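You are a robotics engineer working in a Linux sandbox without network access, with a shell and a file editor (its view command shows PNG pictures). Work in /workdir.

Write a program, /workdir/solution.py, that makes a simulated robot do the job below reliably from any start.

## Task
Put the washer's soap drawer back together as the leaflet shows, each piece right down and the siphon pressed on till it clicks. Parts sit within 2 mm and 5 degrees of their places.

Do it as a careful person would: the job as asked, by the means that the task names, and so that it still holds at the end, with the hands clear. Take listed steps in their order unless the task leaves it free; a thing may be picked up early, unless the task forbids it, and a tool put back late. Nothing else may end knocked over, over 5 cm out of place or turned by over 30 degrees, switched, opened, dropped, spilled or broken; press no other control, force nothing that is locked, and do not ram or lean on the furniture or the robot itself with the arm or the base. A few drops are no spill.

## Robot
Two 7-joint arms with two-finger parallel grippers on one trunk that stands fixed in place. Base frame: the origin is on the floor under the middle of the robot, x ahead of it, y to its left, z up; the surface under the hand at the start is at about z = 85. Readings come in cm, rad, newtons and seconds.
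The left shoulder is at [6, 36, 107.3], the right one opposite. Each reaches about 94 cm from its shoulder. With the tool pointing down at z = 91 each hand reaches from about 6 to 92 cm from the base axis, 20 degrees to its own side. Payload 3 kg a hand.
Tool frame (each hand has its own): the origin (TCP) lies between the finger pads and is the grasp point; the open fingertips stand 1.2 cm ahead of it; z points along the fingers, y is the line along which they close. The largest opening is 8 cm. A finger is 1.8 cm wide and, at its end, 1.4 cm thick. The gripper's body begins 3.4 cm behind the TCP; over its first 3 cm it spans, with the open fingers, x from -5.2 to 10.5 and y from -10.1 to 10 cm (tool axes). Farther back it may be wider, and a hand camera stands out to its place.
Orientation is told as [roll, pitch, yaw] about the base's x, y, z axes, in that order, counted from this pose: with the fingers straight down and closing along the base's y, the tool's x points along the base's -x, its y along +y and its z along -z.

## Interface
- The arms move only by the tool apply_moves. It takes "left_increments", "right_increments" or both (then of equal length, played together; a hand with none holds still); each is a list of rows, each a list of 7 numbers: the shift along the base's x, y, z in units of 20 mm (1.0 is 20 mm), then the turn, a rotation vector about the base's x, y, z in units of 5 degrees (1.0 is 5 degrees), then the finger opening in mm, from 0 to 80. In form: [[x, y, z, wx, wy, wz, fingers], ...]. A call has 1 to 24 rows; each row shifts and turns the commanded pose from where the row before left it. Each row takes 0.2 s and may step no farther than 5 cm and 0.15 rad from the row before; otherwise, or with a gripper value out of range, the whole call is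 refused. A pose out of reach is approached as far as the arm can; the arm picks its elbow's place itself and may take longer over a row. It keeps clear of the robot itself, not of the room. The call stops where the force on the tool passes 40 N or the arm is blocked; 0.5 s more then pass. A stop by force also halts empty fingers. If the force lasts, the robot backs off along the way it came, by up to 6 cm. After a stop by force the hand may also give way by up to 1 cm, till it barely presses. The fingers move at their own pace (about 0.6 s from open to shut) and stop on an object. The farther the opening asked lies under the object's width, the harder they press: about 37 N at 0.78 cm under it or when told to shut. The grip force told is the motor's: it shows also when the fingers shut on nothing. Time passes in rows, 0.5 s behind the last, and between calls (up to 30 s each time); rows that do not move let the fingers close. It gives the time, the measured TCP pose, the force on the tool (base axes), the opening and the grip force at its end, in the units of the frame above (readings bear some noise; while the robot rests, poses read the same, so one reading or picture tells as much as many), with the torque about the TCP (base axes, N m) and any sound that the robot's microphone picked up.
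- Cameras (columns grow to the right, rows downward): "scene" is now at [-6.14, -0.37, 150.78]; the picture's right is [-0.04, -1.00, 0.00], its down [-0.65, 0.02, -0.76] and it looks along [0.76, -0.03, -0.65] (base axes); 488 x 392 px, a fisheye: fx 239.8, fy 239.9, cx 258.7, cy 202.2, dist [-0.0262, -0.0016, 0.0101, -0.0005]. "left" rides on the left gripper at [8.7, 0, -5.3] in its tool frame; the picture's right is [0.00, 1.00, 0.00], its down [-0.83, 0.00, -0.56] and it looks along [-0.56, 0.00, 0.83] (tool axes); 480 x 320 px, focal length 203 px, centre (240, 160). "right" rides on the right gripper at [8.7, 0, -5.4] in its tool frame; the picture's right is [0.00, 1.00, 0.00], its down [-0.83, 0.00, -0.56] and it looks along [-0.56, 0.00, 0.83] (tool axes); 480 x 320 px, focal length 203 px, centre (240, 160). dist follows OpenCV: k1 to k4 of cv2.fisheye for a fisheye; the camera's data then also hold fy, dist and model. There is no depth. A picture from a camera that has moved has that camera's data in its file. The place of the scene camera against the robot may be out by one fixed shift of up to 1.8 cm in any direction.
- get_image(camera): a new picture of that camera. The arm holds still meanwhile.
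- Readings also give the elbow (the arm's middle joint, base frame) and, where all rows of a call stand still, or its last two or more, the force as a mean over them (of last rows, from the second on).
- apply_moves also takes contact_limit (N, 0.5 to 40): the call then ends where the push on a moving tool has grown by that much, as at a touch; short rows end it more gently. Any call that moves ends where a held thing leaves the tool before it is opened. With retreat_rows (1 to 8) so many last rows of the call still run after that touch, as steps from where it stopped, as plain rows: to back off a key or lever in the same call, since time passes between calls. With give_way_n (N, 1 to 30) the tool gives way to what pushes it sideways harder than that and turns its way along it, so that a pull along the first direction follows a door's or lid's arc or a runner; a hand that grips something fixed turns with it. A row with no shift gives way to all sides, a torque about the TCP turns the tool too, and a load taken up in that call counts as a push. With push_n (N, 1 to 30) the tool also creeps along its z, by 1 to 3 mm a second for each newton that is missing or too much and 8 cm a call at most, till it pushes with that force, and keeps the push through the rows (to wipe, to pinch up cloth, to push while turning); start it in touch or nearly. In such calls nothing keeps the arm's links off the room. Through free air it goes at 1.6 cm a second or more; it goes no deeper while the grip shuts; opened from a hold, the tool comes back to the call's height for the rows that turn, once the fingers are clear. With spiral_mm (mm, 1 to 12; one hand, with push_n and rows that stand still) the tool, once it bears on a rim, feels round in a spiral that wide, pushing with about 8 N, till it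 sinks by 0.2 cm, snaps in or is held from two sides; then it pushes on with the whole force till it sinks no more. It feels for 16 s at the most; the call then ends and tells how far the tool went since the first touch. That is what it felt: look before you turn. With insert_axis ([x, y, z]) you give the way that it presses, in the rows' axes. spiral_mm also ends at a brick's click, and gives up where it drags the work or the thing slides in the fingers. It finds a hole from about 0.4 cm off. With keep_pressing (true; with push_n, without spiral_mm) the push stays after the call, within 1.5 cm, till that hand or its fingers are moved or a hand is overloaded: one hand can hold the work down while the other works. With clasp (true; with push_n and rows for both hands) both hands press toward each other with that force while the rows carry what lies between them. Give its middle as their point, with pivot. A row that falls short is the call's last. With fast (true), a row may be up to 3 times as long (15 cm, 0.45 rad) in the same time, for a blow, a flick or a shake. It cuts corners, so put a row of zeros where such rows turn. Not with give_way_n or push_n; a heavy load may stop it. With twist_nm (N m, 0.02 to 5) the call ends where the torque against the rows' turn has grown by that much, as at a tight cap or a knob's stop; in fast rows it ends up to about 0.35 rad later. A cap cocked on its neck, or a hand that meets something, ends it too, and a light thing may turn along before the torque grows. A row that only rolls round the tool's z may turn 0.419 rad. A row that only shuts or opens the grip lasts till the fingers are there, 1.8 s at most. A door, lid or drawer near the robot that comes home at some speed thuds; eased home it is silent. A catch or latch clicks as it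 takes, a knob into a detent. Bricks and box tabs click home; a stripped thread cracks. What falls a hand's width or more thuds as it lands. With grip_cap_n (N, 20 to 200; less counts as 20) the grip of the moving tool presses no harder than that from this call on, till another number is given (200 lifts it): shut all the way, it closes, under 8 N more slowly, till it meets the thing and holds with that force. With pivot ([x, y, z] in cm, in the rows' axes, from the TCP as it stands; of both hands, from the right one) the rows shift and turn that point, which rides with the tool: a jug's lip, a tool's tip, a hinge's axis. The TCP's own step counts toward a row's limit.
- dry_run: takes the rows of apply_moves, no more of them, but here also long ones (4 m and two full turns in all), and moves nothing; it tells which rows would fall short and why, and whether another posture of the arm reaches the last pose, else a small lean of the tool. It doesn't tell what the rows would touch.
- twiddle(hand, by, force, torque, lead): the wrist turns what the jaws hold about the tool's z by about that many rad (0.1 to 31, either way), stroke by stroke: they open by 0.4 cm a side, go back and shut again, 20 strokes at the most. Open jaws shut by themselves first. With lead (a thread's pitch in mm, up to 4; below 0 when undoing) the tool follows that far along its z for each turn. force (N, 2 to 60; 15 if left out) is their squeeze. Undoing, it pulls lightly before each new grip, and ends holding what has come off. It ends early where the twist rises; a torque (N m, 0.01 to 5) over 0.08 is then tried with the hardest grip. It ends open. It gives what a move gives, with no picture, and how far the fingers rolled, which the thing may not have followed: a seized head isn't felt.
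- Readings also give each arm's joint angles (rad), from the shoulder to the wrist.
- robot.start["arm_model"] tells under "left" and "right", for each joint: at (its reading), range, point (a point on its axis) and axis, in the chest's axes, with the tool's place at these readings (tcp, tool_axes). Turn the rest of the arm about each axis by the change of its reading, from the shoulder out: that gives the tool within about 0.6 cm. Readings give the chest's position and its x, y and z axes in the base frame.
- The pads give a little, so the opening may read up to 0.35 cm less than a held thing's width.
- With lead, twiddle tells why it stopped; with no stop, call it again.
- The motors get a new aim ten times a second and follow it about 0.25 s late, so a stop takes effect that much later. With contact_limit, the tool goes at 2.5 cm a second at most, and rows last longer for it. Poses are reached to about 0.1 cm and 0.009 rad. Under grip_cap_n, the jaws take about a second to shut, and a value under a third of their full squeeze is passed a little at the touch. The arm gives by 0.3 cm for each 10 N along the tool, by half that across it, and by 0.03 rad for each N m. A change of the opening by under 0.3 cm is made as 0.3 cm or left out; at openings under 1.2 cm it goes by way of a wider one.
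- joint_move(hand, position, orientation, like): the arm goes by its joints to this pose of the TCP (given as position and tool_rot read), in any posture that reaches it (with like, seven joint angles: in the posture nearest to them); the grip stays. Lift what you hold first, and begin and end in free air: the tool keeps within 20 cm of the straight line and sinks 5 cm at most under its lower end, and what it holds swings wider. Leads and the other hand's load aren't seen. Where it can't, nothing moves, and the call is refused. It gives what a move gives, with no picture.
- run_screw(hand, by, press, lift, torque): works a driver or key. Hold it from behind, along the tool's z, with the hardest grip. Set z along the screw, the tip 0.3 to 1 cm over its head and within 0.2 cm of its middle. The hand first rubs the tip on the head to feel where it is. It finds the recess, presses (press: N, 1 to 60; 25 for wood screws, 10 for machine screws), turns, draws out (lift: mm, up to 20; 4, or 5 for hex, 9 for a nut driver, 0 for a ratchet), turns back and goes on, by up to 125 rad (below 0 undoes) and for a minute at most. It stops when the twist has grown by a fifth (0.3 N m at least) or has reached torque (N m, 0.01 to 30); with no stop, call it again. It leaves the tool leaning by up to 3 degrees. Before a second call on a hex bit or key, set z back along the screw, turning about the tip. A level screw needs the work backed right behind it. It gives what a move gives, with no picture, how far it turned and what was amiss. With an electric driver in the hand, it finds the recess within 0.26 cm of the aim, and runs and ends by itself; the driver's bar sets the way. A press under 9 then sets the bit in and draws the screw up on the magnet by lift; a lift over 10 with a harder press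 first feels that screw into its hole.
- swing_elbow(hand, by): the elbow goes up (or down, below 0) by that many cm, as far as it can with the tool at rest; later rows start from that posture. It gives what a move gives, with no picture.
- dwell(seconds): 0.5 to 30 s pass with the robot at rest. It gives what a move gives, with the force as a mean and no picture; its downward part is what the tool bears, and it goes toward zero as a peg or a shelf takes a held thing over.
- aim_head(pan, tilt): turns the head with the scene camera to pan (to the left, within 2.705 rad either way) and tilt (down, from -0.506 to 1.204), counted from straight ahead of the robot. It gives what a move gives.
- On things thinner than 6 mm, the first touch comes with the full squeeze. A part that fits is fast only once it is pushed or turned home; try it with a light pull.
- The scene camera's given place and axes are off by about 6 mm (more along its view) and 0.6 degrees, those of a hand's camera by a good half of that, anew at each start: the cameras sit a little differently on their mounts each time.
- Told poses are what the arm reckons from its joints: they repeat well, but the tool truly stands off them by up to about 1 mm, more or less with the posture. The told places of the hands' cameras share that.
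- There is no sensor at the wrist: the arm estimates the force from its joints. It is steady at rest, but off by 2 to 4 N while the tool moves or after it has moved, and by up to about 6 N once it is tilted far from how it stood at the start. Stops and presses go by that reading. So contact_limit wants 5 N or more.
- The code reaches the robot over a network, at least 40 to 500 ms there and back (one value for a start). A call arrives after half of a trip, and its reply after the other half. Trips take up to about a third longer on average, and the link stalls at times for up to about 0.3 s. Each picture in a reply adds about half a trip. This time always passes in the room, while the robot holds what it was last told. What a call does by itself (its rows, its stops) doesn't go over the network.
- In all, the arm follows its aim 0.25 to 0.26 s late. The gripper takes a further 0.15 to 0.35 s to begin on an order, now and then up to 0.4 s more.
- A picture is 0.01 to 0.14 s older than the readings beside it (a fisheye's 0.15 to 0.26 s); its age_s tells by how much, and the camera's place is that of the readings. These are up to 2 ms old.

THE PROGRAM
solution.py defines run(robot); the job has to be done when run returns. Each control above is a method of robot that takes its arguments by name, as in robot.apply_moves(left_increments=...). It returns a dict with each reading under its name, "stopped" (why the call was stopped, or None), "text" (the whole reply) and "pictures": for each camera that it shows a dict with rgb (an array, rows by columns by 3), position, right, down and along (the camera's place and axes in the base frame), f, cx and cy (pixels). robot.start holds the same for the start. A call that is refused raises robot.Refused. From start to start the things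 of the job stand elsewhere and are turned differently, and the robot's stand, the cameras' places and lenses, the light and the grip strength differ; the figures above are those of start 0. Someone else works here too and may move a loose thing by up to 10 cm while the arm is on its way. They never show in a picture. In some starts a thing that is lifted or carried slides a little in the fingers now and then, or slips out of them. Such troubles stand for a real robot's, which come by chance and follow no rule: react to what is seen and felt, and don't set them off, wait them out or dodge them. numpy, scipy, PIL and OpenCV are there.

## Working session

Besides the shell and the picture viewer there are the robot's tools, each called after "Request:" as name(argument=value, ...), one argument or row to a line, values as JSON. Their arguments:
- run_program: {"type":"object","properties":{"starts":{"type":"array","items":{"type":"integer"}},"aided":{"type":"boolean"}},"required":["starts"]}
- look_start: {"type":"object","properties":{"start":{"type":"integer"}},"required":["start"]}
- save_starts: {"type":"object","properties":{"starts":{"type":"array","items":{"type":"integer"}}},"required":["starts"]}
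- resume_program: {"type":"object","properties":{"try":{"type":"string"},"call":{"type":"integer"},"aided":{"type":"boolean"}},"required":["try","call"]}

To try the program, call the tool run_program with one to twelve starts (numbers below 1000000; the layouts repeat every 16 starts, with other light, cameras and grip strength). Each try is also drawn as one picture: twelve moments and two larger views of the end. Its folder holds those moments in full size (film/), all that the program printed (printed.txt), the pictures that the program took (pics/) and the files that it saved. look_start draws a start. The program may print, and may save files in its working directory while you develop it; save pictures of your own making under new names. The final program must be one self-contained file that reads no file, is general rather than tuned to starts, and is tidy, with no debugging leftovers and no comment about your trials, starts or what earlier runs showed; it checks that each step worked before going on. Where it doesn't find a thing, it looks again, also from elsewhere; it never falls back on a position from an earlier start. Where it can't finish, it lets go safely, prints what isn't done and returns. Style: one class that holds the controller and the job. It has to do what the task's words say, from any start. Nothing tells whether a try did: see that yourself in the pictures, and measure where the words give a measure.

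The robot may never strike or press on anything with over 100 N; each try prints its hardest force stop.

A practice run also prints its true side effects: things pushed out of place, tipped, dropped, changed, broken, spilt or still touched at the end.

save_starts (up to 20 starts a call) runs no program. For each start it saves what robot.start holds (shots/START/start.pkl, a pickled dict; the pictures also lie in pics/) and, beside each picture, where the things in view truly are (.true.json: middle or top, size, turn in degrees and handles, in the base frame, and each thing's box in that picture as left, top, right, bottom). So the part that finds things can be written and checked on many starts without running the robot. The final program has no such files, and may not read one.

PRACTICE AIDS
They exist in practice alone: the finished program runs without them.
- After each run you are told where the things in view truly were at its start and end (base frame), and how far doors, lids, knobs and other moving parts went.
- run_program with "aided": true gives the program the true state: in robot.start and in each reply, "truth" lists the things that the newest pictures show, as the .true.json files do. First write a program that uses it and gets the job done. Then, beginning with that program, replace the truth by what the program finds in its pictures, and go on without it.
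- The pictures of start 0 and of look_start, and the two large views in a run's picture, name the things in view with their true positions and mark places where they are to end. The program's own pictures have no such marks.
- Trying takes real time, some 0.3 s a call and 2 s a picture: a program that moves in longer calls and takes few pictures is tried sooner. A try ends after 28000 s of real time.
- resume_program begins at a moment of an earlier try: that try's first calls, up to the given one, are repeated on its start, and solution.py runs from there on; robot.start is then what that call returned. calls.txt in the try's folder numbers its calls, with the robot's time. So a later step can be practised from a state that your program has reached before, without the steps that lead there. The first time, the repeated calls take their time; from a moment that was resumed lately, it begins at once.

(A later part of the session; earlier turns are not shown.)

View /workdir/v/a.png

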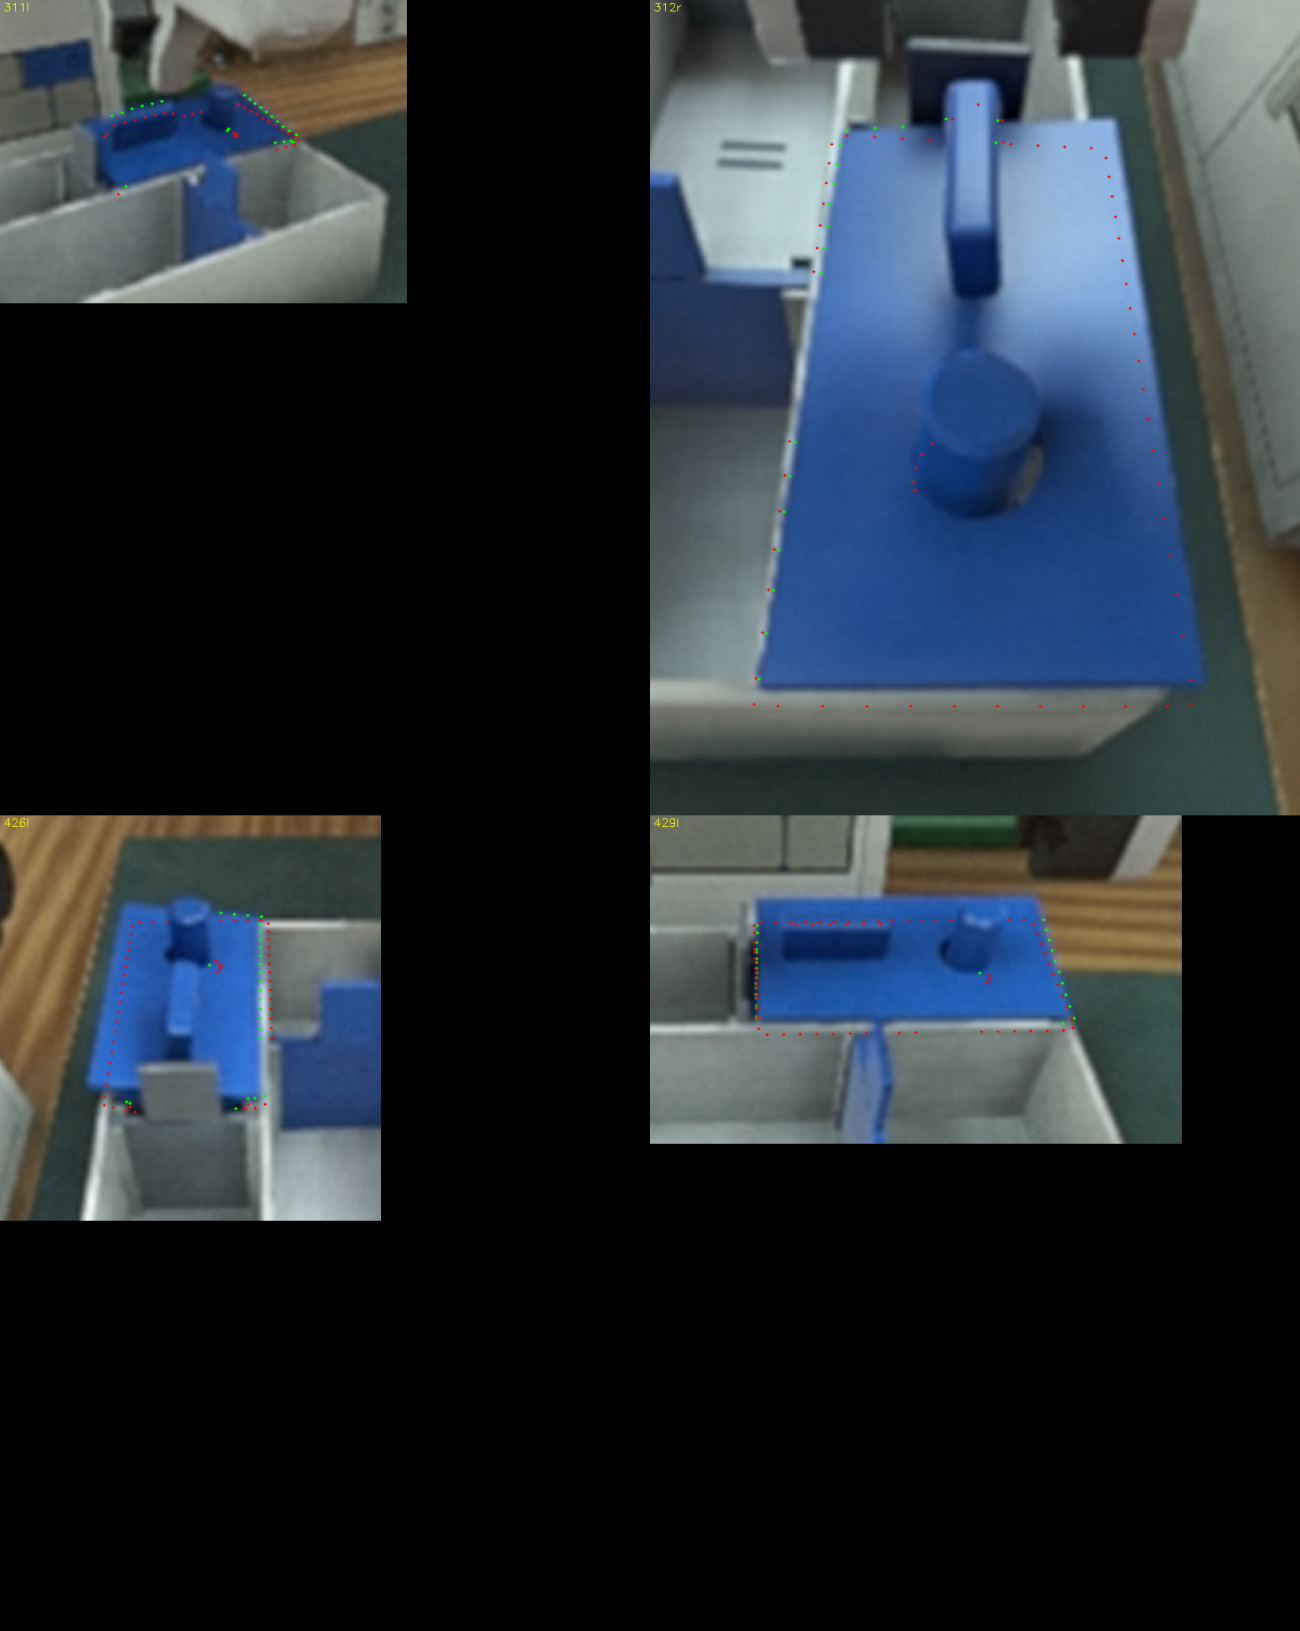

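```bash
cd /workdir && ls && cat build.sh && cat src/a_geo.py && cat src/b_see.py
```

```text
base.py
build.sh
cal0.pkl
cal0.py
clean.py
dv.sh
e1.py
e2.py
e3.py
e4.py
e5.py
e6.py
ed.py
ev.sh
layouts.py
lg.py
meas.py
mont.py
pics
rp.py
runs
shape.py
shots
solution.py
src
src_v012
start0
t1.py
t2.py
t3.py
t_board.py
t_env.py
t_nook.py
t_plan.py
t_push.py
t_why.py
truth_table.py
v
#!/bin/bash
# ./build.sh [dev]  -> solution.py
cd /workdir
cat src/a_geo.py src/b_see.py src/c_move.py src/d_job.py > solution.py
cp solution.py clean.py
if [ "$1" = dev ]; then cat src/dev.py >> solution.py; echo "CHAOS = ${2:-0}" >> solution.py; fi
python3 -c "import ast;ast.parse(open('solution.py').read())" && wc -l solution.py
"""Puts a washer's soap drawer back together with two arms and their cameras.

Lengths are in cm and poses are 4 x 4 matrices. Every piece has a model made of convex solids,
with its origin at the middle of its foot and its axes as they lie in the finished drawer. The
models are fitted to the edges in the pictures, and they also keep the hands clear of things.
"""
from itertools import chain, islice, product
from types import SimpleNamespace as Record

import cv2
import numpy as np
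from scipy.ndimage import gaussian_filter, gaussian_filter1d
from scipy.spatial import ConvexHull
from scipy.spatial.transform import Rotation


# ---------------------------------------------------------------------------- geometry

X, Y, Z = np.eye(3)


def shift(x=0.0, y=0.0, z=0.0):
    pose = np.eye(4)
    pose[:3, 3] = x, y, z
    return pose


def twist(six):
    """The pose given by a shift and a rotation vector in rad."""
    pose = shift(*six[:3])
    pose[:3, :3] = cv2.Rodrigues(np.array(six[3:], float))[0]
    return pose


def turn(x=0.0, y=0.0, z=0.0):
    """The pose given by a rotation vector in degrees."""
    return twist(np.radians([0, 0, 0, x, y, z]))


def axes(y, z, origin=(0, 0, 0)):
    """The pose that has these y and z axes."""
    pose = shift(*origin)
    pose[:3, :3] = np.column_stack([np.cross(y, z), y, z])
    return pose


def inverse(pose):
    return np.linalg.inv(pose)


def carry(pose, points):
    return np.asarray(points, float) @ pose[:3, :3].T + pose[:3, 3]


def unit(vectors):
    return vectors / np.maximum(np.linalg.norm(vectors, axis=-1, keepdims=True), 1e-9)


def rotation_vector(pose):
    return Rotation.from_matrix(pose[:3, :3]).as_rotvec()


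def heading(vector):
    return np.degrees(np.arctan2(vector[1], vector[0]))


def wrapped(degrees):
    return (degrees + 180) % 360 - 180


def turn_about(point, x=0.0, y=0.0, z=0.0):
    return shift(*point) @ turn(x, y, z) @ shift(*np.negative(point))


def levelled(pose, height):
    """The pose of a thing that stands flat at this height."""
    return shift(*pose[:2, 3], height) @ turn(z=heading(pose[:3, 0]))


def half_turned(pose, middle):
    """The pose turned by 180 degrees about the vertical through a point of its own."""
    return turn_about(carry(pose, middle), z=180) @ pose


def backed_off(tool, distance):
    """A tool pose raised as nearly straight up as a thing between the fingers allows."""
    return shift(*distance * unit(Z - tool[2, 1] * tool[:3, 1])) @ tool


def ramp(value, low, high):
    return np.clip((value - low) / (high - low), 0, 1)


def spread(start, end, spacing=0.5):
    """Evenly spaced points on a line, and the line's direction at each."""
    start, end = np.array(start, float), np.array(end, float)
    count = max(1, round(np.linalg.norm(end - start) / spacing))
    points = start + (np.arange(count)[:, None] + 0.5) / count * (end - start)
    return points, np.tile(unit(end - start), (count, 1))


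def box(xs, ys, zs, bevel=0.0, pose=np.eye(4)):
    """A solid, given by its corners and by the pose that they are counted from."""
    corners = np.array(list(product(xs, ys, zs)), float)
    if bevel:
        inward = bevel * np.sign(corners.mean(0) - corners)
        corners = np.vstack([corners + inward * (1 - np.eye(3)[k]) for k in range(3)])
    return corners, pose


def ring(radius, z, count=24):
    angles = np.arange(count) * 2 * np.pi / count
    return np.column_stack([radius * np.cos(angles), radius * np.sin(angles), np.full(count, z)])


def rod(radius, low, high, bevel=0.08):
    rings = [ring(radius - bevel, low), ring(radius, low + bevel),
             ring(radius, high - bevel), ring(radius - bevel, high)]
    return np.vstack(rings), np.eye(4)


def boxes_round(solids):
    """The bounding boxes of solids, as their poses and their half sizes."""
    frames = [pose @ shift(*(points.min(0) + points.max(0)) / 2) for points, pose in solids]
    return np.array(frames), np.array([np.ptp(points, axis=0) / 2 for points, _ in solids])


def placed(pose, boxes):
    return pose @ boxes[0], boxes[1]


def joined(groups):
    groups = [(np.zeros((0, 4, 4)), np.zeros((0, 3)))] + list(groups)
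    return tuple(np.concatenate(column) for column in zip(*groups))


def clearance(first, second):
    """How far two sets of boxes are apart at least, by separating axes; below 0 they overlap."""
    (frames_a, half_a), (frames_b, half_b) = first, second
    if not len(half_a) or not len(half_b):
        return np.inf
    relative = np.linalg.inv(frames_a)[:, None] @ frames_b[None]
    rot, offset = relative[..., :3, :3], relative[..., :3, 3]
    by_a = abs(offset) - half_a[:, None] - np.einsum("nmij,mj->nmi", abs(rot), half_b)
    by_b = (abs(np.einsum("nmij,nmi->nmj", rot, offset)) - half_b[None]
            - np.einsum("nmij,ni->nmj", abs(rot), half_a))
    apart = np.maximum(by_a.max(2), by_b.max(2))
    a, b = np.nonzero(apart < 2.0)
    if len(a):
        rot, offset = rot[a, b], offset[a, b]
        lines = np.cross(np.eye(3)[None, :, None], rot.transpose(0, 2, 1)[:, None])
        lines = lines.reshape(-1, 9, 3)
        length = np.linalg.norm(lines, axis=2)
        by_edges = (abs(lines @ offset[..., None]) - abs(lines) @ half_a[a, :, None]
                    - abs(lines @ rot) @ half_b[b, :, None])[..., 0] / np.maximum(length, 1e-6)
        apart[a, b] = np.maximum(apart[a, b], np.where(length > 0.01, by_edges, -np.inf).max(1))
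    return apart.min()


def in_the_way(boxes, eye, points, beyond=False):
    """Which rays from the eye meet a box before their point, or also beyond it."""
    rays = (points - eye).astype(np.float32)
    end = np.inf if beyond else 1 - 0.25 / np.linalg.norm(rays, axis=1)
    met = np.zeros(len(points), bool)
    for frame, half in zip(*boxes):
        rot = frame[:3, :3].astype(np.float32)
        start = (eye - frame[:3, 3]) @ rot
        pace = 1 / (rot.T @ rays.T + 1e-12)
        middle, span = -start[:, None] * pace, half[:, None] * abs(pace)
        enter, leave = (middle - span).max(0), (middle + span).min(0)
        met |= (enter < leave) & (enter < end) & (leave > 0)
    return met


def pierces(hulls, eye, points):
    """Which endless rays from the eye through the points meet one of these convex solids."""
    met = np.zeros(len(points), bool)
    for planes in hulls:
        pace = (points - eye) @ planes[:, :3].T
        at = -(planes[:, :3] @ eye + planes[:, 3]) / np.where(pace == 0, 1e-12, pace)
        enter = np.where(pace < 0, at, 0).max(1)
        met |= enter < np.where(pace >= 0, at, np.inf).min(1)
    return met


# ---------------------------------------------------------------------------- models

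# The robot: the side of each arm, and the hand in its tool frame.
SIDES = {"left": 1, "right": -1}
OTHER = {"left": "right", "right": "left"}
DOWN = turn(y=180)
FINGER = boxes_round([box((-0.9, 0.9), (0, 1.45), (-0.5, 1.2)), box((-1, 1), (0.8, 2.05), (-1.4, -0.5)),
                      box((-1.1, 1.1), (1, 2.65), (-3.6, -1.4))])
PALM = boxes_round([box((-2, 2), (-9.4, 9.4), (-4.6, -3.45)), box((-2.3, 2.3), (-10.1, 10.1), (-10.5, -4.4)),
                    box((-1.25, 1.25), (-1.5, 1.5), (-1.25, 1.25), pose=shift(9.2, 0, -6.6) @ turn(y=-34)),
                    box((2, 8.5), (-1.4, 1.4), (-10, -7)), box((-5.3, -2), (-2, 2), (-8.2, -4.2)),
                    box((-4.6, 4.6), (-4.6, 4.6), (-27, -9.5)), box((4, 9.5), (-4, 4), (-19, -12.5))])
WIDE_OPEN, NEARLY_SHUT = 8.0, 1.3
FINGERTIP = box((-0.9, 0.9), (0, 1.45), (0, 1.2))[0]


def fingers(gap):
    return joined(placed(turn(z=way) @ shift(y=gap / 2), FINGER) for way in (0, 180))


def hand_boxes(pose, gap):
    return placed(pose, joined([fingers(gap), PALM]))


def model(colour, solids, rests, lines=(), hole=None, bulk=None, grasps=(), **more):
    """A thing's solids and the points on its edges, each with the normals of its two faces.

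    rests: the ways it can lie, each a turn and the height of its most telling cross section.
    lines: thin marks on it, each from a point to a point, and 1 if light or -1 if dark.
    hole: the middle, radius and depth of a round hole through a plate.
    bulk: the solids that stand for it when room is reckoned, if not its own.
    """
    hulls, edges = [], []
    for points, _ in solids:
        hull = ConvexHull(points)
        hulls.append(np.unique(hull.equations.round(6), axis=0))
        for face, neighbours in enumerate(hull.neighbors):
            for other in neighbours[neighbours > face]:
                normals = hull.equations[[face, other], :3]
                if normals[0] @ normals[1] < 0.9999:
                    ends = points[np.intersect1d(hull.simplices[face], hull.simplices[other])]
                    if np.linalg.norm(ends[0] - ends[1]) > 0.19:
                        edges += [(*spot, normals, False) for spot in zip(*spread(*ends))]
    if hole:
        middle, radius, depth = hole
        for way, up in product(ring(1.0, 0.0), (-1, 1)):
            edges.append((middle + radius * way + up * depth / 2 * Z, np.cross(Z, way),
                          np.array([-way, up * Z]), True))
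    points, along, normals, inner = map(np.array, zip(*edges))
    marks = [(*spot, sign) for start, end, sign in lines for spot in zip(*spread(start, end, 0.4))]
    boxes, corners = boxes_round(bulk or solids), np.vstack([corners for corners, _ in solids])
    return Record(colour=colour, hulls=hulls, boxes=boxes, rests=rests, corners=corners,
                  middle=(corners.min(0) + corners.max(0)) / 2,
                  points=points, along=along, normals=normals, inner=inner,
                  marks=[np.array(column) for column in zip(*marks)],
                  grasps=[grasp for grasp in grasps if clearance(placed(grasp.pose, PALM), boxes) > 0.4], **more)


def pinches(tip, closing, approach, width, leans, cost=0.0, final=False, on_ground=False):
    """Grasps whose fingertips reach to tip, leaning about the closing line, both ways round.

    final: the piece can be fitted when held so. on_ground: the fingertips may touch the table."""
    grasps = []
    for lean, way in product(leans, (1, -1)):
        base = axes(way * np.array(closing), approach, tip)
        sin, cos = np.sin(np.radians(lean)), np.cos(np.radians(lean))
        pose = base @ shift(-0.35 * sin, 0, -1.2 * cos - 0.9 * abs(sin)) @ turn(y=lean)
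        grasps.append(Record(pose=pose, width=width, final=final, on_ground=on_ground, cost=cost, becomes=None))
    return grasps


def askew(grasps, axis, angles, lift=(0, 0, 0)):
    """Grasps for tight places: turned about an axis, so that the jaws swing the piece into line."""
    return [Record(pose=shift(*lift) @ turn_about(carry(grasp.pose, 0.35 * Z), *way * angle * axis) @ grasp.pose,
                   width=grasp.width / np.cos(np.radians(angle)) + 1.8 * np.tan(np.radians(angle)),
                   final=False, on_ground=False, cost=grasp.cost + 2 + angle / 10, becomes=grasp)
            for grasp, angle, way in product(grasps, angles, (1, -1))]


LEANS = (0, -10, 10, -20, 20, -30, 30)
WIDE_LEANS = (0, -15, 15, -30, 30, -42, 42)
FEW_LEANS = (0, -25, 25)


def plate(colour, width, slot, holder):
    grasps = pinches((0, 0, 4.9), Y, -Z, 0.3, LEANS, final=True)
    for side in (1, -1):
        grasps += pinches((0, 0.1 * side, 1.3), X, side * Y, width, (0,), on_ground=True)
        grasps += pinches((0, 0.1 * side, 3.3), Z, side * Y, 6.6, (0,), cost=2, on_ground=True)
        grasps += pinches((side * (width / 2 - 1.4), 0, 1.5), Y, -side * X, 0.3, WIDE_LEANS, cost=1)
    grasps += pinches((0, 0, 1.5), Y, Z, 0.3, WIDE_LEANS, cost=1)
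    return model(colour, [box((-width / 2, width / 2), (-0.15, 0.15), (0, 4.45)),
                          box((-1.08, 1.08), (-0.15, 0.15), (4.45, 6.6))],
                 rests=[(turn(x=90), 0.25)], grasps=grasps, seat=shift(*slot, 0.4), entry=4.6,
                 arrivals=[turn(), turn(z=180)], holder=shift(*holder, 0))


def siphon():
    """When it lies, its x axis is taken to point down."""
    grasps = pinches((0, 0, 5.1), Y, -Z, 1.4, WIDE_LEANS[:5], final=True)
    for z, width, cost in ((1.1, 1.8, 0), (2.4, 1.8, 1), (5.7, 1.4, 1)):
        straight = pinches((0.65, 0, z), Y, X, width, WIDE_LEANS, cost)
        straight += pinches((0.3, 0, z), Y, X, width, (0,), cost + 1.5)
        grasps += straight + askew(straight, X, (15, 30, 45))
        for roll in (turn(z=-8), turn(z=8)):
            grasps += pinches(carry(roll, (0.38, 0, z)), roll[:3, 1], roll[:3, 0], width, WIDE_LEANS[:5], cost + 2)
    grasps += pinches((0.2, 0, 3.4), Z, X, 6.8, WIDE_LEANS, cost=1)
    parts = (0.88, 0, 3.4), (0.68, 3.3, 6.8)
    bulk = [box((-0.95 * radius, 0.95 * radius), (-0.4 * radius, 0.4 * radius), (low, high), pose=turn(z=spin))
            for (radius, low, high), spin in product(parts, (0, 60, 120))]
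    return model("blue", [rod(*part) for part in parts], [(turn(y=90), 0.9), (turn(), 3.0)], bulk=bulk,
                 grasps=grasps, seat=shift(3.0, -7.2, 0.6), entry=3.0,
                 arrivals=[turn(z=spin) for spin in range(0, 360, 15)])


def cover():
    """It may arrive with its near edge first, and fall flat when let go."""
    grasps = pinches((0, 2.2, 1.1), X, -Z, 0.8, LEANS, final=True)
    grasps += pinches((0, 2.25, 1.35), Y, -Z, 3.3, LEANS, cost=1.5)
    for y in (-3.2, 3.2):
        grasps += pinches((0, y, 0.15), X, -Z, 5.1, LEANS, cost=2)
        for roll in (turn(y=-22), turn(y=22)):
            grasps += pinches(carry(shift(0, y, 0.45) @ roll, 0.85 * Z), roll[:3, 0], roll[:3, 2], 4.8,
                              WIDE_LEANS[:5], cost=2, on_ground=True)
    solids = [box((-2.55, 2.55), (-4.75, 4.75), (0.62, 0.84)), box((-1.9, 1.9), (-3.9, 4.3), (0, 0.62)),
              box((-2.23, 2.23), (-3.8, 4.5), (0.2, 0.62)), box((-1.68, 1.68), (-4.55, 4.75), (0.2, 0.62)),
              box((-0.4, 0.4), (0.6, 3.9), (0.8, 2.47), bevel=0.08)]
    rests = [(turn(), 0.8), (turn(y=180 - 37), 1.5), (turn(y=180 + 37), 1.5), (turn(x=197), 1.5)]
    return model("blue", solids, rests, hole=(np.array([0, -1.96, 0.73]), 0.83, 0.22),
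                 grasps=grasps, seat=shift(3.0, -5.22, 4.38), entry=2.4,
                 arrivals=[turn_about((-2.3, 0, 0.62), y=-tilt) for tilt in (0, 4, 7, 10)])


def front():
    grasps = []
    for x in (0, -1.2, 1.2, -2.5, 2.5, -4.5, 4.5):
        straight = pinches((x, 0, 5.3), Y, -Z, 1.6, LEANS, cost=abs(x) / 3, final=True)
< truncated lines 370-530 >
...   covers, backdrop = [view.hands, self.things([name])], [self.things([name], MODELS[name].colour)]
        if "mat" in self.places:
            covers += [placed(self.places["mat"], boxes) for boxes in (HOLDERS, LEAFLET)]
            if MODELS[name].colour == "white":
                backdrop.append(placed(self.places["mat"], LEAFLET))
        hidden = in_the_way(joined(covers), eye, points)
        return hidden if behind is None else hidden | in_the_way(joined(backdrop), eye, behind, beyond=True)

    def outline(self, view, name, pose):
        """The points of a thing's outline and marks that the view shows, their outward
        directions, and their kinds: 0 for an edge, 1 or -1 for a light or a dark line."""
        thing = MODELS[name]
        eye = carry(inverse(pose), self.camera_pose(view)[:3, 3])
        facing = np.einsum("nkj,nj->nk", thing.normals, thing.points - eye) < 0
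        keep = facing[:, 0] != facing[:, 1]
        points = thing.points[keep]
        outward = unit(np.cross(points - eye, thing.along[keep]))
        outward *= np.sign((outward * thing.normals[keep].sum(1)).sum(1))[:, None]
        keep = thing.inner[keep] | ~pierces(thing.hulls, eye, points + 0.12 * outward)
        points, outward, kinds = points[keep], outward[keep], np.zeros(keep.sum())
        if thing.marks:
            spots, along, signs = thing.marks
            keep = ~in_the_way(thing.boxes, eye, spots + 0.1 * Z)
            points, kinds = np.vstack([points, spots[keep]]), np.r_[kinds, signs[keep]]
            outward = np.vstack([outward, unit(np.cross(spots - eye, along))[keep]])
        points, outward = carry(pose, points), outward @ pose[:3, :3].T
        keep = self.project(view, points)[1]
        points, outward, kinds = points[keep], outward[keep], kinds[keep]
        outside = points + 0.15 * outward
        hidden = self.hidden(view, name, np.vstack([outside, points - 0.2 * outward]),
                             np.vstack([outside, outside])).reshape(2, -1).any(0)
        return points[~hidden], outward[~hidden], kinds[~hidden]

    def trace(self, view, name, pose, reach):
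        """Looks for the real edge within reach pixels across each point of the outline."""
        points, outward, kinds = self.outline(view, name, pose)
        if not len(points):
            return None
        pixels = self.project(view, points)[0]
        eye = self.camera_pose(view)[:3, 3]
        along = unit(self.project(view, points + 0.02 * unit(np.cross(points - eye, outward)))[0] - pixels)
        across = along[:, ::-1] * [1, -1]
        across *= np.sign(((self.project(view, points + 0.02 * outward)[0] - pixels) * across).sum(1))[:, None]
        steps = np.arange(-reach - 3, reach + 3.1, 0.5)
        grid = pixels[:, None] + steps[:, None] * across[:, None]

        def sample(image):
            return sum(cv2.remap(image, (grid + k * along[:, None]).astype(np.float32), None,
                                 cv2.INTER_LINEAR, borderMode=cv2.BORDER_REPLICATE) for k in (-1, 0, 1)) / 3

        colours, match = sample(view.rgb), sample(view.match[MODELS[name].colour])
        slope = 2 * gaussian_filter1d(colours, 1.2, axis=1, order=1)
        ridge = -4 * kinds[:, None] * gaussian_filter1d(colours.mean(2), 2.0, axis=1, order=2)
        edge = (kinds == 0)[:, None]
        if MODELS[name].colour == "blue":
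            step = slope @ [0.6, 0.4, -1.0]
        else:
            step = np.linalg.norm(slope, axis=2) / np.sqrt(3)
        strength = np.where(edge, step, 2 * ridge)
        inside, outside = np.roll(match, 3, axis=1), np.roll(match, -4, axis=1)
        likely = np.where(edge, (0.05 + inside) * (1.25 - outside), 1.0)
        peak = (strength >= np.roll(strength, 1, axis=1)) & (strength > np.roll(strength, -1, axis=1))
        worth = np.where(peak & (abs(steps) <= reach) & (strength > 2.5),
                         np.sqrt(abs(strength)) * likely * np.exp(-0.5 * (steps / reach) ** 2), 0)
        rows, best = np.arange(len(points)), np.clip(worth.argmax(1), 1, len(steps) - 2)
        before, at, after = (strength[rows, best + k] for k in (-1, 0, 1))
        offset = steps[best] + 0.25 * (before - after) / np.minimum(before - 2 * at + after, -1e-6)
        found = worth[rows, best] > 0.3
        return Record(points=carry(inverse(pose), points[found]), across=across[found], edge=edge[found, 0],
                      pixels=(pixels + offset[:, None] * across)[found], offset=offset[found],
                      likely=np.minimum(likely[rows, best][found], 1), expected=len(points))

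    def agreement(self, name, pose, views):
        """The share of a thing's outline that the views bear out."""
        traces = [trace for trace in (self.trace(view, name, pose, 3) for view in views) if trace]
        hits = sum((np.exp(-0.5 * (trace.offset / 0.8) ** 2) * ramp(trace.likely, 0.05, 0.4)).sum()
                   for trace in traces)
        return hits / (sum(trace.expected for trace in traces) + 5)

    @staticmethod
    def guess(name, pose, spreads, frame=None):
        """A pose to be refined, and how far it may be off along and about the frame's axes."""
        if frame is None:
            frame = shift(*carry(pose, MODELS[name].middle))
        return Record(name=name, pose=pose, frame=frame, spreads=np.array(spreads, float))

    def refine(self, guesses, views, reaches=(8, 5, 3, 2), view_play=0.0, calibrate=False):
        """Fits things to the edges in the views, by robust least squares, and returns their poses.

        view_play: how far each view after the first may be out. calibrate: fit the mounts, too."""
        count, cameras = len(guesses), sorted({view.camera for view in views})
        spreads = [guess.spreads for guess in guesses]
        spreads += [np.repeat([1, 0.015], 3) * max(view_play * (k > 0 or calibrate), 1e-4)
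                    for k in range(len(views))]
        spreads += [np.repeat([0.3, 0.006], 3) * (1 if calibrate else 1e-4) for _ in cameras]
        blocks = len(spreads)
        spreads = np.r_[np.concatenate(spreads), np.full(count * len(views), 0.3)]
        values = np.zeros(len(spreads))
        if calibrate:
            values[6 * (count + len(views)):6 * blocks] = np.concatenate([self.mount_error[c] for c in cameras])

        def apply():
            sixes = values[:6 * blocks].reshape(-1, 6)
            for view, error in zip(views, sixes[count:]):
                view.error = error.copy()
            if calibrate:
                self.mount_error.update(zip(cameras, sixes[count + len(views):].copy()))
            return [guess.frame @ twist(six) @ inverse(guess.frame) @ guess.pose
                    for guess, six in zip(guesses, sixes)]

        poses = apply()
        for reach in reaches:
            traces = {(g, v): self.trace(views[v], guesses[g].name, poses[g], reach)
                      for g, v in product(range(count), range(len(views)))}
            for scale in (reach / 2.5, reach / 4, reach / 5):
                normal, pull = np.diag(spreads ** -2), values / spreads ** 2
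                for (g, v), trace in traces.items():
                    if not trace or not len(trace.points):
                        continue
                    view, swell = views[v], 6 * blocks + g * len(views) + v
                    camera, points = self.camera_pose(view), carry(poses[g], trace.points)
                    miss = ((self.project(view, points)[0] - trace.pixels) * trace.across).sum(1)
                    miss += values[swell] * trace.edge
                    local = carry(inverse(camera), points)
                    slope = np.column_stack([trace.across, -(trace.across * local[:, :2]).sum(1) / local[:, 2]])
                    slope *= view.picture["f"] / local[:, 2:]
                    to_frame = inverse(guesses[g].frame)
                    own = slope @ (to_frame @ camera)[:3, :3].T
                    by_camera = -np.hstack([slope, np.cross(local, slope)])
                    jacobian = np.zeros((len(miss), len(values)))
                    jacobian[:, 6 * g:6 * g + 6] = np.hstack(
                        [own, np.cross(carry(to_frame, points) - values[6 * g:6 * g + 3], own)])
                    for block in (count + v, count + len(views) + cameras.index(view.camera)):
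                        jacobian[:, 6 * block:6 * block + 6] = by_camera
                    jacobian[:, swell] = trace.edge
                    weight = (0.3 + 0.7 * trace.likely) / (1 + (miss / scale) ** 2) ** 2 / max(scale, 0.6) ** 2
                    normal += jacobian.T @ (jacobian * weight[:, None])
                    pull += jacobian.T @ (weight * miss)
                values -= np.linalg.solve(normal, pull)
                poses = apply()
        return poses

    def space(self, name, views, spots):
        """How well each spot has a thing's colour in all views that show it; 0 where none does."""
        filled, seen = np.ones(len(spots)), np.zeros(len(spots), bool)
        drawings = joined(placed(self.places["mat"], LEAFLET) for _ in self.places.keys() & {"mat"})
        for view in views:
            pixels, shown = self.project(view, spots)
            shown[shown] = ~(self.hidden(view, name, spots[shown], spots[shown])
                             | in_the_way(drawings, view.told[:3, 3], spots[shown], beyond=True))
            column, row = pixels[shown].round().astype(int).T
            filled[shown] = np.minimum(filled[shown], view.match[MODELS[name].colour][row, column])
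            seen |= shown
        return np.float32((filled - 0.4) * seen)

    @staticmethod
    def template(name, pose, height, cell):
        """A filter that answers to a thing's cross section with free space round it."""
        thing = MODELS[name]
        size = int(np.linalg.norm(carry(pose, thing.corners)[:, :2], axis=1).max() / cell) + 5
        inner = np.zeros((2 * size + 1,) * 2, np.uint8)
        for frame, half in zip(*placed(pose, thing.boxes)):
            ends = carry(frame, np.array(list(product((-1, 1), repeat=3))) * half)
            if name == "shell" or ends[:, 2].min() - 0.3 < height < ends[:, 2].max() + 0.3:
                cv2.fillConvexPoly(inner, cv2.convexHull(np.int32((ends[:, 1::-1] / cell + size) * 16)), 1, shift=4)
        outer = cv2.dilate(inner, np.ones((7, 7))) - inner
        return np.float32(inner / inner.sum() - outer / outer.sum())

    def candidates(self, name, views, middle, extent, floors, yaws, count):
        """Rough poses of a thing: so many for each way that it can lie on each of the floors."""
        thing, cell, poses = MODELS[name], 0.4, []
        xs, ys = (np.arange(at - far, at + far, cell) for at, far in zip(middle, extent))
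        for (rest, height), floor in product(thing.rests, floors):
            lying = shift(*-carry(rest, thing.middle)[:2], -carry(rest, thing.corners)[:, 2].min()) @ rest
            spots = np.stack(np.meshgrid(xs, ys, [floor + height], indexing="ij"), -1).reshape(-1, 3)
            space, found, distinct = self.space(name, views, spots).reshape(len(xs), len(ys)), [], []
            for yaw in yaws:
                score = cv2.filter2D(space, -1, self.template(name, turn(z=yaw) @ lying, height, cell),
                                     borderType=cv2.BORDER_CONSTANT)
                for _ in range(2):
                    i, j = np.unravel_index(score.argmax(), score.shape)
                    found.append((score[i, j], shift(xs[i], ys[j], floor) @ turn(z=yaw) @ lying))
                    score[max(i - 8, 0):i + 9, max(j - 8, 0):j + 9] = -1
            for score, pose in sorted(found, key=lambda entry: -entry[0]):
                if score > 0.2 and len(distinct) < count and all(
                        min(self.mismatch(name, pose, alike) for alike in (other, half_turned(other, thing.middle))) > 2
                        for other in distinct):
                    distinct.append(pose)
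            poses += distinct
        return poses

    def tumbled(self, name, views, middle, count=14):
        """Rough poses of a piece that may lean any way: those that best fill what has its colour."""
        thing, cell, shape = MODELS[name], 0.4, np.array([90, 90, 32])
        corner = np.r_[middle[:2] - cell * shape[:2] / 2, TABLE_HEIGHT - 2 * cell]
        spots = corner + cell * np.indices(shape).reshape(3, -1).T
        space = np.where(spots[:, 2] > TABLE_HEIGHT - cell, self.space(name, views, spots), -0.4).reshape(shape)
        centres = np.argsort(-gaussian_filter(space, 2.0), axis=None)[:1200]
        centres = np.column_stack(np.unravel_index(centres, shape))
        padded = np.pad(gaussian_filter(space, 0.6), 24, constant_values=-0.2)
        strides = np.array(padded.strides) // padded.itemsize
        rim = (thing.points - thing.middle)[::len(thing.points) // 50]
        probes = np.vstack([rim - 0.3 * unit(rim), rim + 0.9 * unit(rim)])
        weights, found, poses = np.repeat([1.0, -0.5], len(rim)), [], []
        for rotation in Rotation.random(3000, random_state=0):
            offsets = np.rint(rotation.apply(probes) / cell).astype(int) @ strides
            scores = padded.take(((centres + 24) @ strides)[:, None] + offsets) @ weights
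            found.append((scores.max(), corner + cell * centres[scores.argmax()], rotation))
        for score, centre, rotation in sorted(found, key=lambda entry: -entry[0]):
            pose = twist([*centre, *rotation.as_rotvec()]) @ shift(*-thing.middle)
            if score > 0 and len(poses) < count and all(self.mismatch(name, pose, other) > 2 for other in poses):
                poses.append(pose)
        return poses

    @staticmethod
    def mismatch(name, pose, other):
        """How far the corners of a thing lie apart between two poses, at the most."""
        thing = MODELS[name]
        corners = np.outer([0, 6.8], Z) if name == "siphon" else thing.corners
        spins = (0, 180) if name in ("gate", "divider") else (0,)
        return min(np.linalg.norm(carry(pose @ turn(z=spin), corners) - carry(other, corners), axis=1).max()
                   for spin in spins)

    def best_fit(self, name, poses, views, spreads, frame=None, reaches=(9, 6, 4, 3, 2)):
        """Refines each of the poses, and returns the best with its agreement. That is less for a
        loose piece that would be sunk in the table or hang in the air."""
        best = None, 0.0
        for pose in poses:
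            pose, = self.refine([self.guess(name, pose, spreads, frame)], views, reaches)
            agreement = self.agreement(name, pose, views)
            if name in ORDER and not self.held:
                boxes, supports = placed(pose, MODELS[name].boxes), joined([self.ground(), self.things([name])])
                agreement -= 0.3 * max(-clearance(boxes, self.ground()) - 0.25, clearance(boxes, supports) - 0.4, 0)
            best = max(best, (pose, agreement), key=lambda entry: entry[1])
        return best
```

```bash
cd /workdir && sed -n '290,420p' src/a_geo.py; sed -n '1,105p' src/b_see.py
```

```text
        for roll in (turn(z=-8), turn(z=8)):
            grasps += pinches(carry(roll, (0.38, 0, z)), roll[:3, 1], roll[:3, 0], width, WIDE_LEANS[:5], cost + 2)
    grasps += pinches((0.2, 0, 3.4), Z, X, 6.8, WIDE_LEANS, cost=1)
    parts = (0.88, 0, 3.4), (0.68, 3.3, 6.8)
    bulk = [box((-0.95 * radius, 0.95 * radius), (-0.4 * radius, 0.4 * radius), (low, high), pose=turn(z=spin))
            for (radius, low, high), spin in product(parts, (0, 60, 120))]
    return model("blue", [rod(*part) for part in parts], [(turn(y=90), 0.9), (turn(), 3.0)], bulk=bulk,
                 grasps=grasps, seat=shift(3.0, -7.2, 0.6), entry=3.0,
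                 arrivals=[turn(z=spin) for spin in range(0, 360, 15)])


def cover():
    """It may arrive with its near edge first, and fall flat when let go."""
    grasps = pinches((0, 2.2, 1.1), X, -Z, 0.8, LEANS, final=True)
    grasps += pinches((0, 2.25, 1.35), Y, -Z, 3.3, LEANS, cost=1.5)
    for y in (-3.2, 3.2):
        grasps += pinches((0, y, 0.15), X, -Z, 5.1, LEANS, cost=2)
        for roll in (turn(y=-22), turn(y=22)):
            grasps += pinches(carry(shift(0, y, 0.45) @ roll, 0.85 * Z), roll[:3, 0], roll[:3, 2], 4.8,
                              WIDE_LEANS[:5], cost=2, on_ground=True)
    solids = [box((-2.55, 2.55), (-4.75, 4.75), (0.62, 0.84)), box((-1.9, 1.9), (-3.9, 4.3), (0, 0.62)),
              box((-2.23, 2.23), (-3.8, 4.5), (0.2, 0.62)), box((-1.68, 1.68), (-4.55, 4.75), (0.2, 0.62)),
              box((-0.4, 0.4), (0.6, 3.9), (0.8, 2.47), bevel=0.08)]
    rests = [(turn(), 0.8), (turn(y=180 - 37), 1.5), (turn(y=180 + 37), 1.5), (turn(x=197), 1.5)]
    return model("blue", solids, rests, hole=(np.array([0, -1.96, 0.73]), 0.83, 0.22),
                 grasps=grasps, seat=shift(3.0, -5.22, 4.38), entry=2.4,
                 arrivals=[turn_about((-2.3, 0, 0.62), y=-tilt) for tilt in (0, 4, 7, 10)])


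def front():
    grasps = []
    for x in (0, -1.2, 1.2, -2.5, 2.5, -4.5, 4.5):
        straight = pinches((x, 0, 5.3), Y, -Z, 1.6, LEANS, cost=abs(x) / 3, final=True)
        grasps += straight + askew(straight[:2], X, (8, 15, 22, 30), lift=0.2 * Z)
    for x in (-4.5, -2.0, 2.0, 4.5):
        grasps += pinches((x, 0.6, 3.5), Z, Y, 7.0, FEW_LEANS, cost=abs(x) / 4)
        grasps += pinches((x, -0.9, 3.5), Z, -Y, 7.0, FEW_LEANS, cost=abs(x) / 4)
        grasps += pinches((x, 0, 1.7), Y, Z, 1.6, FEW_LEANS, cost=2)
    solids = [box((-6.8, 6.8), (-0.8, 0.8), (0, 7), bevel=0.22),
              box((-6.6, -5.6), (-1.5, -0.7), (0, 5)), box((5.6, 6.6), (-1.5, -0.7), (0, 5)),
              box((-6.6, 6.6), (-1.5, -0.7), (4.85, 5.2))]
    return model("white", solids, [(turn(), 6.5), (turn(x=90), 2.0), (turn(x=-90), 1.4)],
                 grasps=grasps, seat=shift(0, 10.85, 0.15), entry=4.85, arrivals=[turn()])


def shell():
    solids = [box((x - 0.1, x + 0.1), (-9.8, 9.8), (0.13, 5)) for x in (-5.37, 0.6, 5.37)]
    solids += [box((-5.4, 5.4), (-9.98, -9.8), (0.13, 5)), box((-6.09, 6.09), (9.8, 9.98), (0.15, 4.93)),
               box((-5.3, 5.3), (-9.8, 9.8), (0.15, 0.38)), box((2.6, 3.4), (-7.6, -6.8), (0.3, 3.5))]
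    lines = [((x - 0.65, y, 0.4), (x + 0.65, y, 0.4), -1) for x, y in ((3.0, 4.98), (-2.4, 4.34), (-2.4, 3.65))]
    lines.append(((0.56, -9, 4.97), (0.56, 9, 4.97), 1))
    return model("white", solids, [(turn(), 4.9)], lines)


MODELS = {
    "mat": model("green", [box((-9.3, 9.3), (-27.8, 27.8), (-0.05, 0))], [(turn(), 0.02)]),
    "shell": shell(),
    "gate": plate("blue", 5.5, slot=(-2.4, -3.5), holder=(-5.2, 15.5)),
    "divider": plate("grey", 4.35, slot=(3.0, 0.0), holder=(3.3, 15.5)),
    "siphon": siphon(),
    "cover": cover(),
    "front": front(),
}
ORDER = ("gate", "divider", "siphon", "cover", "front")

# The workplace, counted from the middle of the kit board's mat.
TABLE_HEIGHT = 85.0
BOARD_HEIGHT = 1.1
SHELL_HEIGHT = 5.0
PASSING_HEIGHT = 8.5
GROUND = boxes_round([box((-60, 60), (-90, 90), (-9, -BOARD_HEIGHT)),
                      box((-9.5, 9.5), (-28, 28), (-9, 0))])
LEAFLET = boxes_round([box((0, 0.6), (-7, 35), (0, 30.6), pose=shift(10.3, 0, -1.1) @ turn(y=14.8)),
                       box((10.2, 22.5), (-7, 35), (-1.1, -0.7))])
HOLDERS = boxes_round([box((x - 1.7, x + 1.7), (15.5 + y - 0.35, 15.5 + y + 0.35), (0, 1.4))
                       for x, y in product((-5.2, 3.3), (-0.55, 0.55))])
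KEEP_OUT = boxes_round([box((26, 60), (-90, 90), (-2, 60)),      # shelf and machines along the wall
                        box((21.4, 26), (-45, -22), (-2, 16)),    # the cleaner
                        box((19.4, 22), (-45, -22), (-2, 6)),     # its knobs
                        box((21.4, 26), (-16.5, 90), (5, 36)),    # the press, and all behind the leaflet
                        box((19.8, 26), (-19, -7), (-2, 2.3)),    # the press's foot
                        box((-2, 29), (-2.2, 2.2), (-2.2, 2.2),   # the press's lever
                            pose=shift(13, -16, 36.4) @ turn(y=39)),
                        box((16, 60), (-90, -45), (-2, 23)),      # till
                        box((-9, 4), (-90, -45), (-2, 2)),        # button tray
                        box((-8, -1), (30.7, 43.5), (-2, 3.2)),   # brush
                        box((-10, 60), (48, 90), (-2, 4)),        # soap and scale
                        box((16, 60), (37, 90), (-2, 20))])       # printer

HOVER = 6.5        # how far short of a grasp the hand stops to look
LOOKING_GAP = 4.0  # the least opening with which the fingers leave the view free
FULL_PUSH = 31.0   # newtons
WOUND_SHOULDER = 1.65  # rad of the first joint, past which the arm would soon meet its stop
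GLIMPSED, FOUND, SURE = 0.2, 0.35, 0.6  # shares of a thing's outline that the pictures bear out
HANDOVER_COST, FAILURE_COST = 4.0, 2.0
NUDGES = ((0, 0), (0, 0), (0, 0.13), (0, -0.13), (0.16, 0), (-0.16, 0))  # tried in turn where a piece catches
STEPS_PER_PIECE = 36


class DrawerJob:
    """Finds the pieces, and fits them in the leaflet's order. A step that goes wrong raises
    RuntimeError, and the piece is then taken up again from wherever it is."""

    def __init__(self, robot):
        self.robot = robot
        self.state = robot.start
        self.aim = {hand: self.tool(hand) for hand in SIDES}
        self.opening = {hand: WIDE_OPEN for hand in SIDES}
        self.shoulder = {hand: np.add(robot.start["chest position"],
                                      robot.start["arm_model"][hand]["point"][0]) for hand in SIDES}
        self.lens = {hand: inverse(self.tool(hand)) @ self.told_camera(robot.start["pictures"][hand])
                     for hand in SIDES}
        self.mount_error = {hand: np.zeros(6) for hand in SIDES}
        self.gain = {}
        self.places = {}    # the poses of the things that lie about or sit in the drawer
        self.held = None    # the piece in a hand: its name, the hand, the grasp and the mishaps since
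        self.last_seen = {}
        self.failed = []    # the grasps that have gone wrong
        self.doubted = []   # the pieces that a picture has missed in passing
        self.reserve = 1.0  # how much of the usual margin the plans keep
        self.clicked = False
        self.done = []

    # ------------------------------------------------------------------------ pictures

    @staticmethod
    def told_camera(picture):
        left, _, right = np.linalg.svd(np.column_stack([picture[k] for k in ("right", "down", "along")]))
        pose = shift(*picture["position"])
        pose[:3, :3] = left @ right
        return pose

    def take_view(self, camera):
        """A new picture, with all that is needed to project into it."""
        picture = self.robot.get_image(camera=camera)["pictures"][camera]
        hands = [hand_boxes(self.tool(hand), self.gap(hand)) if hand != camera
                 else placed(self.tool(hand), fingers(self.gap(hand))) for hand in SIDES]
        view = Record(camera=camera, picture=picture, told=self.told_camera(picture),
                      error=np.zeros(6), hands=joined(hands))
        self.classify(view)
        return view

    def classify(self, view):
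        """Marks how well each pixel matches each colour."""
        view.rgb = view.picture["rgb"].astype(np.float32) * self.gain.get(view.camera, np.float32(1))
        red, green, blue = cv2.split(cv2.GaussianBlur(view.rgb, (0, 0), 0.7) + 3)
        red, blue = red / green, blue / green
        neutral = ramp(blue, 0.8, 0.88) * ramp(blue, 1.26, 1.16)
        pale = neutral * ramp(red, 0.75, 0.81) * ramp(red, 1.2, 1.1)
        view.match = {"blue": ramp(blue, 1.13, 1.3) * ramp(red / blue, 0.72, 0.6),
                      "green": neutral * ramp(red, 0.85, 0.78) * ramp(red, 0.45, 0.55) * ramp(green, 150, 125),
                      "white": np.maximum(pale * ramp(green, 45, 65), neutral * ramp(green, 140, 170)),
                      "grey": pale * ramp(green, 35, 50) * ramp(green, 175, 145)}

    def balance_colours(self, views):
        """Takes the camera's colour cast and brightness out, going by the mat."""
        spots = carry(self.places["mat"], list(product(np.arange(-8.5, 9), np.arange(-27, 28), [0])))
        samples = []
        for view in views:
            pixels, inside = self.project(view, spots)
            column, row = pixels[inside].round().astype(int).T
            samples.append(view.picture["rgb"][row, column][view.match["green"][row, column] > 0.5])
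        samples = np.vstack(samples).astype(float)
        if len(samples) > 50:
            tint = np.median(samples / samples[:, 1:2], axis=0)
            level = np.clip(80 / np.median(samples[:, 1]), 0.75, 1.35)
            self.gain[views[0].camera] = np.float32(level * np.array([0.69, 1, 1]) / tint)
        for view in views:
            self.classify(view)

    def camera_pose(self, view):
        return view.told @ twist(self.mount_error.get(view.camera, 0) + view.error)

    def project(self, view, points):
        """The pixels of points, and which of them lie in the picture."""
        picture = view.picture
        local = carry(inverse(self.camera_pose(view)), points)
        flat = local[:, :2] / np.maximum(local[:, 2:], 0.1)
        if picture.get("model") == "fisheye":
            angle = np.arctan(np.linalg.norm(flat, axis=1, keepdims=True))
            flat = unit(flat) * angle * np.polyval([*picture["dist"][::-1], 1], angle ** 2)
        pixels = flat * [picture["f"], picture.get("fy", picture["f"])] + [picture["cx"], picture["cy"]] - 0.5
        size = np.array(picture["rgb"].shape[1::-1])
        return pixels, (local[:, 2] > 2) & (pixels > 3).all(1) & (pixels < size - 4).all(1)

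    def things(self, without=(), colour=None):
        """The boxes of the things whose places are known, or of those of one colour."""
        return joined(placed(pose, MODELS[name].boxes) for name, pose in self.places.items()
                      if name != "mat" and name not in without and colour in (None, MODELS[name].colour))

    def hidden(self, view, name, points, behind=None):
        """Which points the view cannot tell about: covered, or with a like colour behind them."""
        eye = self.camera_pose(view)[:3, 3]
        covers, backdrop = [view.hands, self.things([name])], [self.things([name], MODELS[name].colour)]
        if "mat" in self.places:
            covers += [placed(self.places["mat"], boxes) for boxes in (HOLDERS, LEAFLET)]
            if MODELS[name].colour == "white":
                backdrop.append(placed(self.places["mat"], LEAFLET))
        hidden = in_the_way(joined(covers), eye, points)
        return hidden if behind is None else hidden | in_the_way(joined(backdrop), eye, behind, beyond=True)

    def outline(self, view, name, pose):
        """The points of a thing's outline and marks that the view shows, their outward
        directions, and their kinds: 0 for an edge, 1 or -1 for a light or a dark line."""
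```

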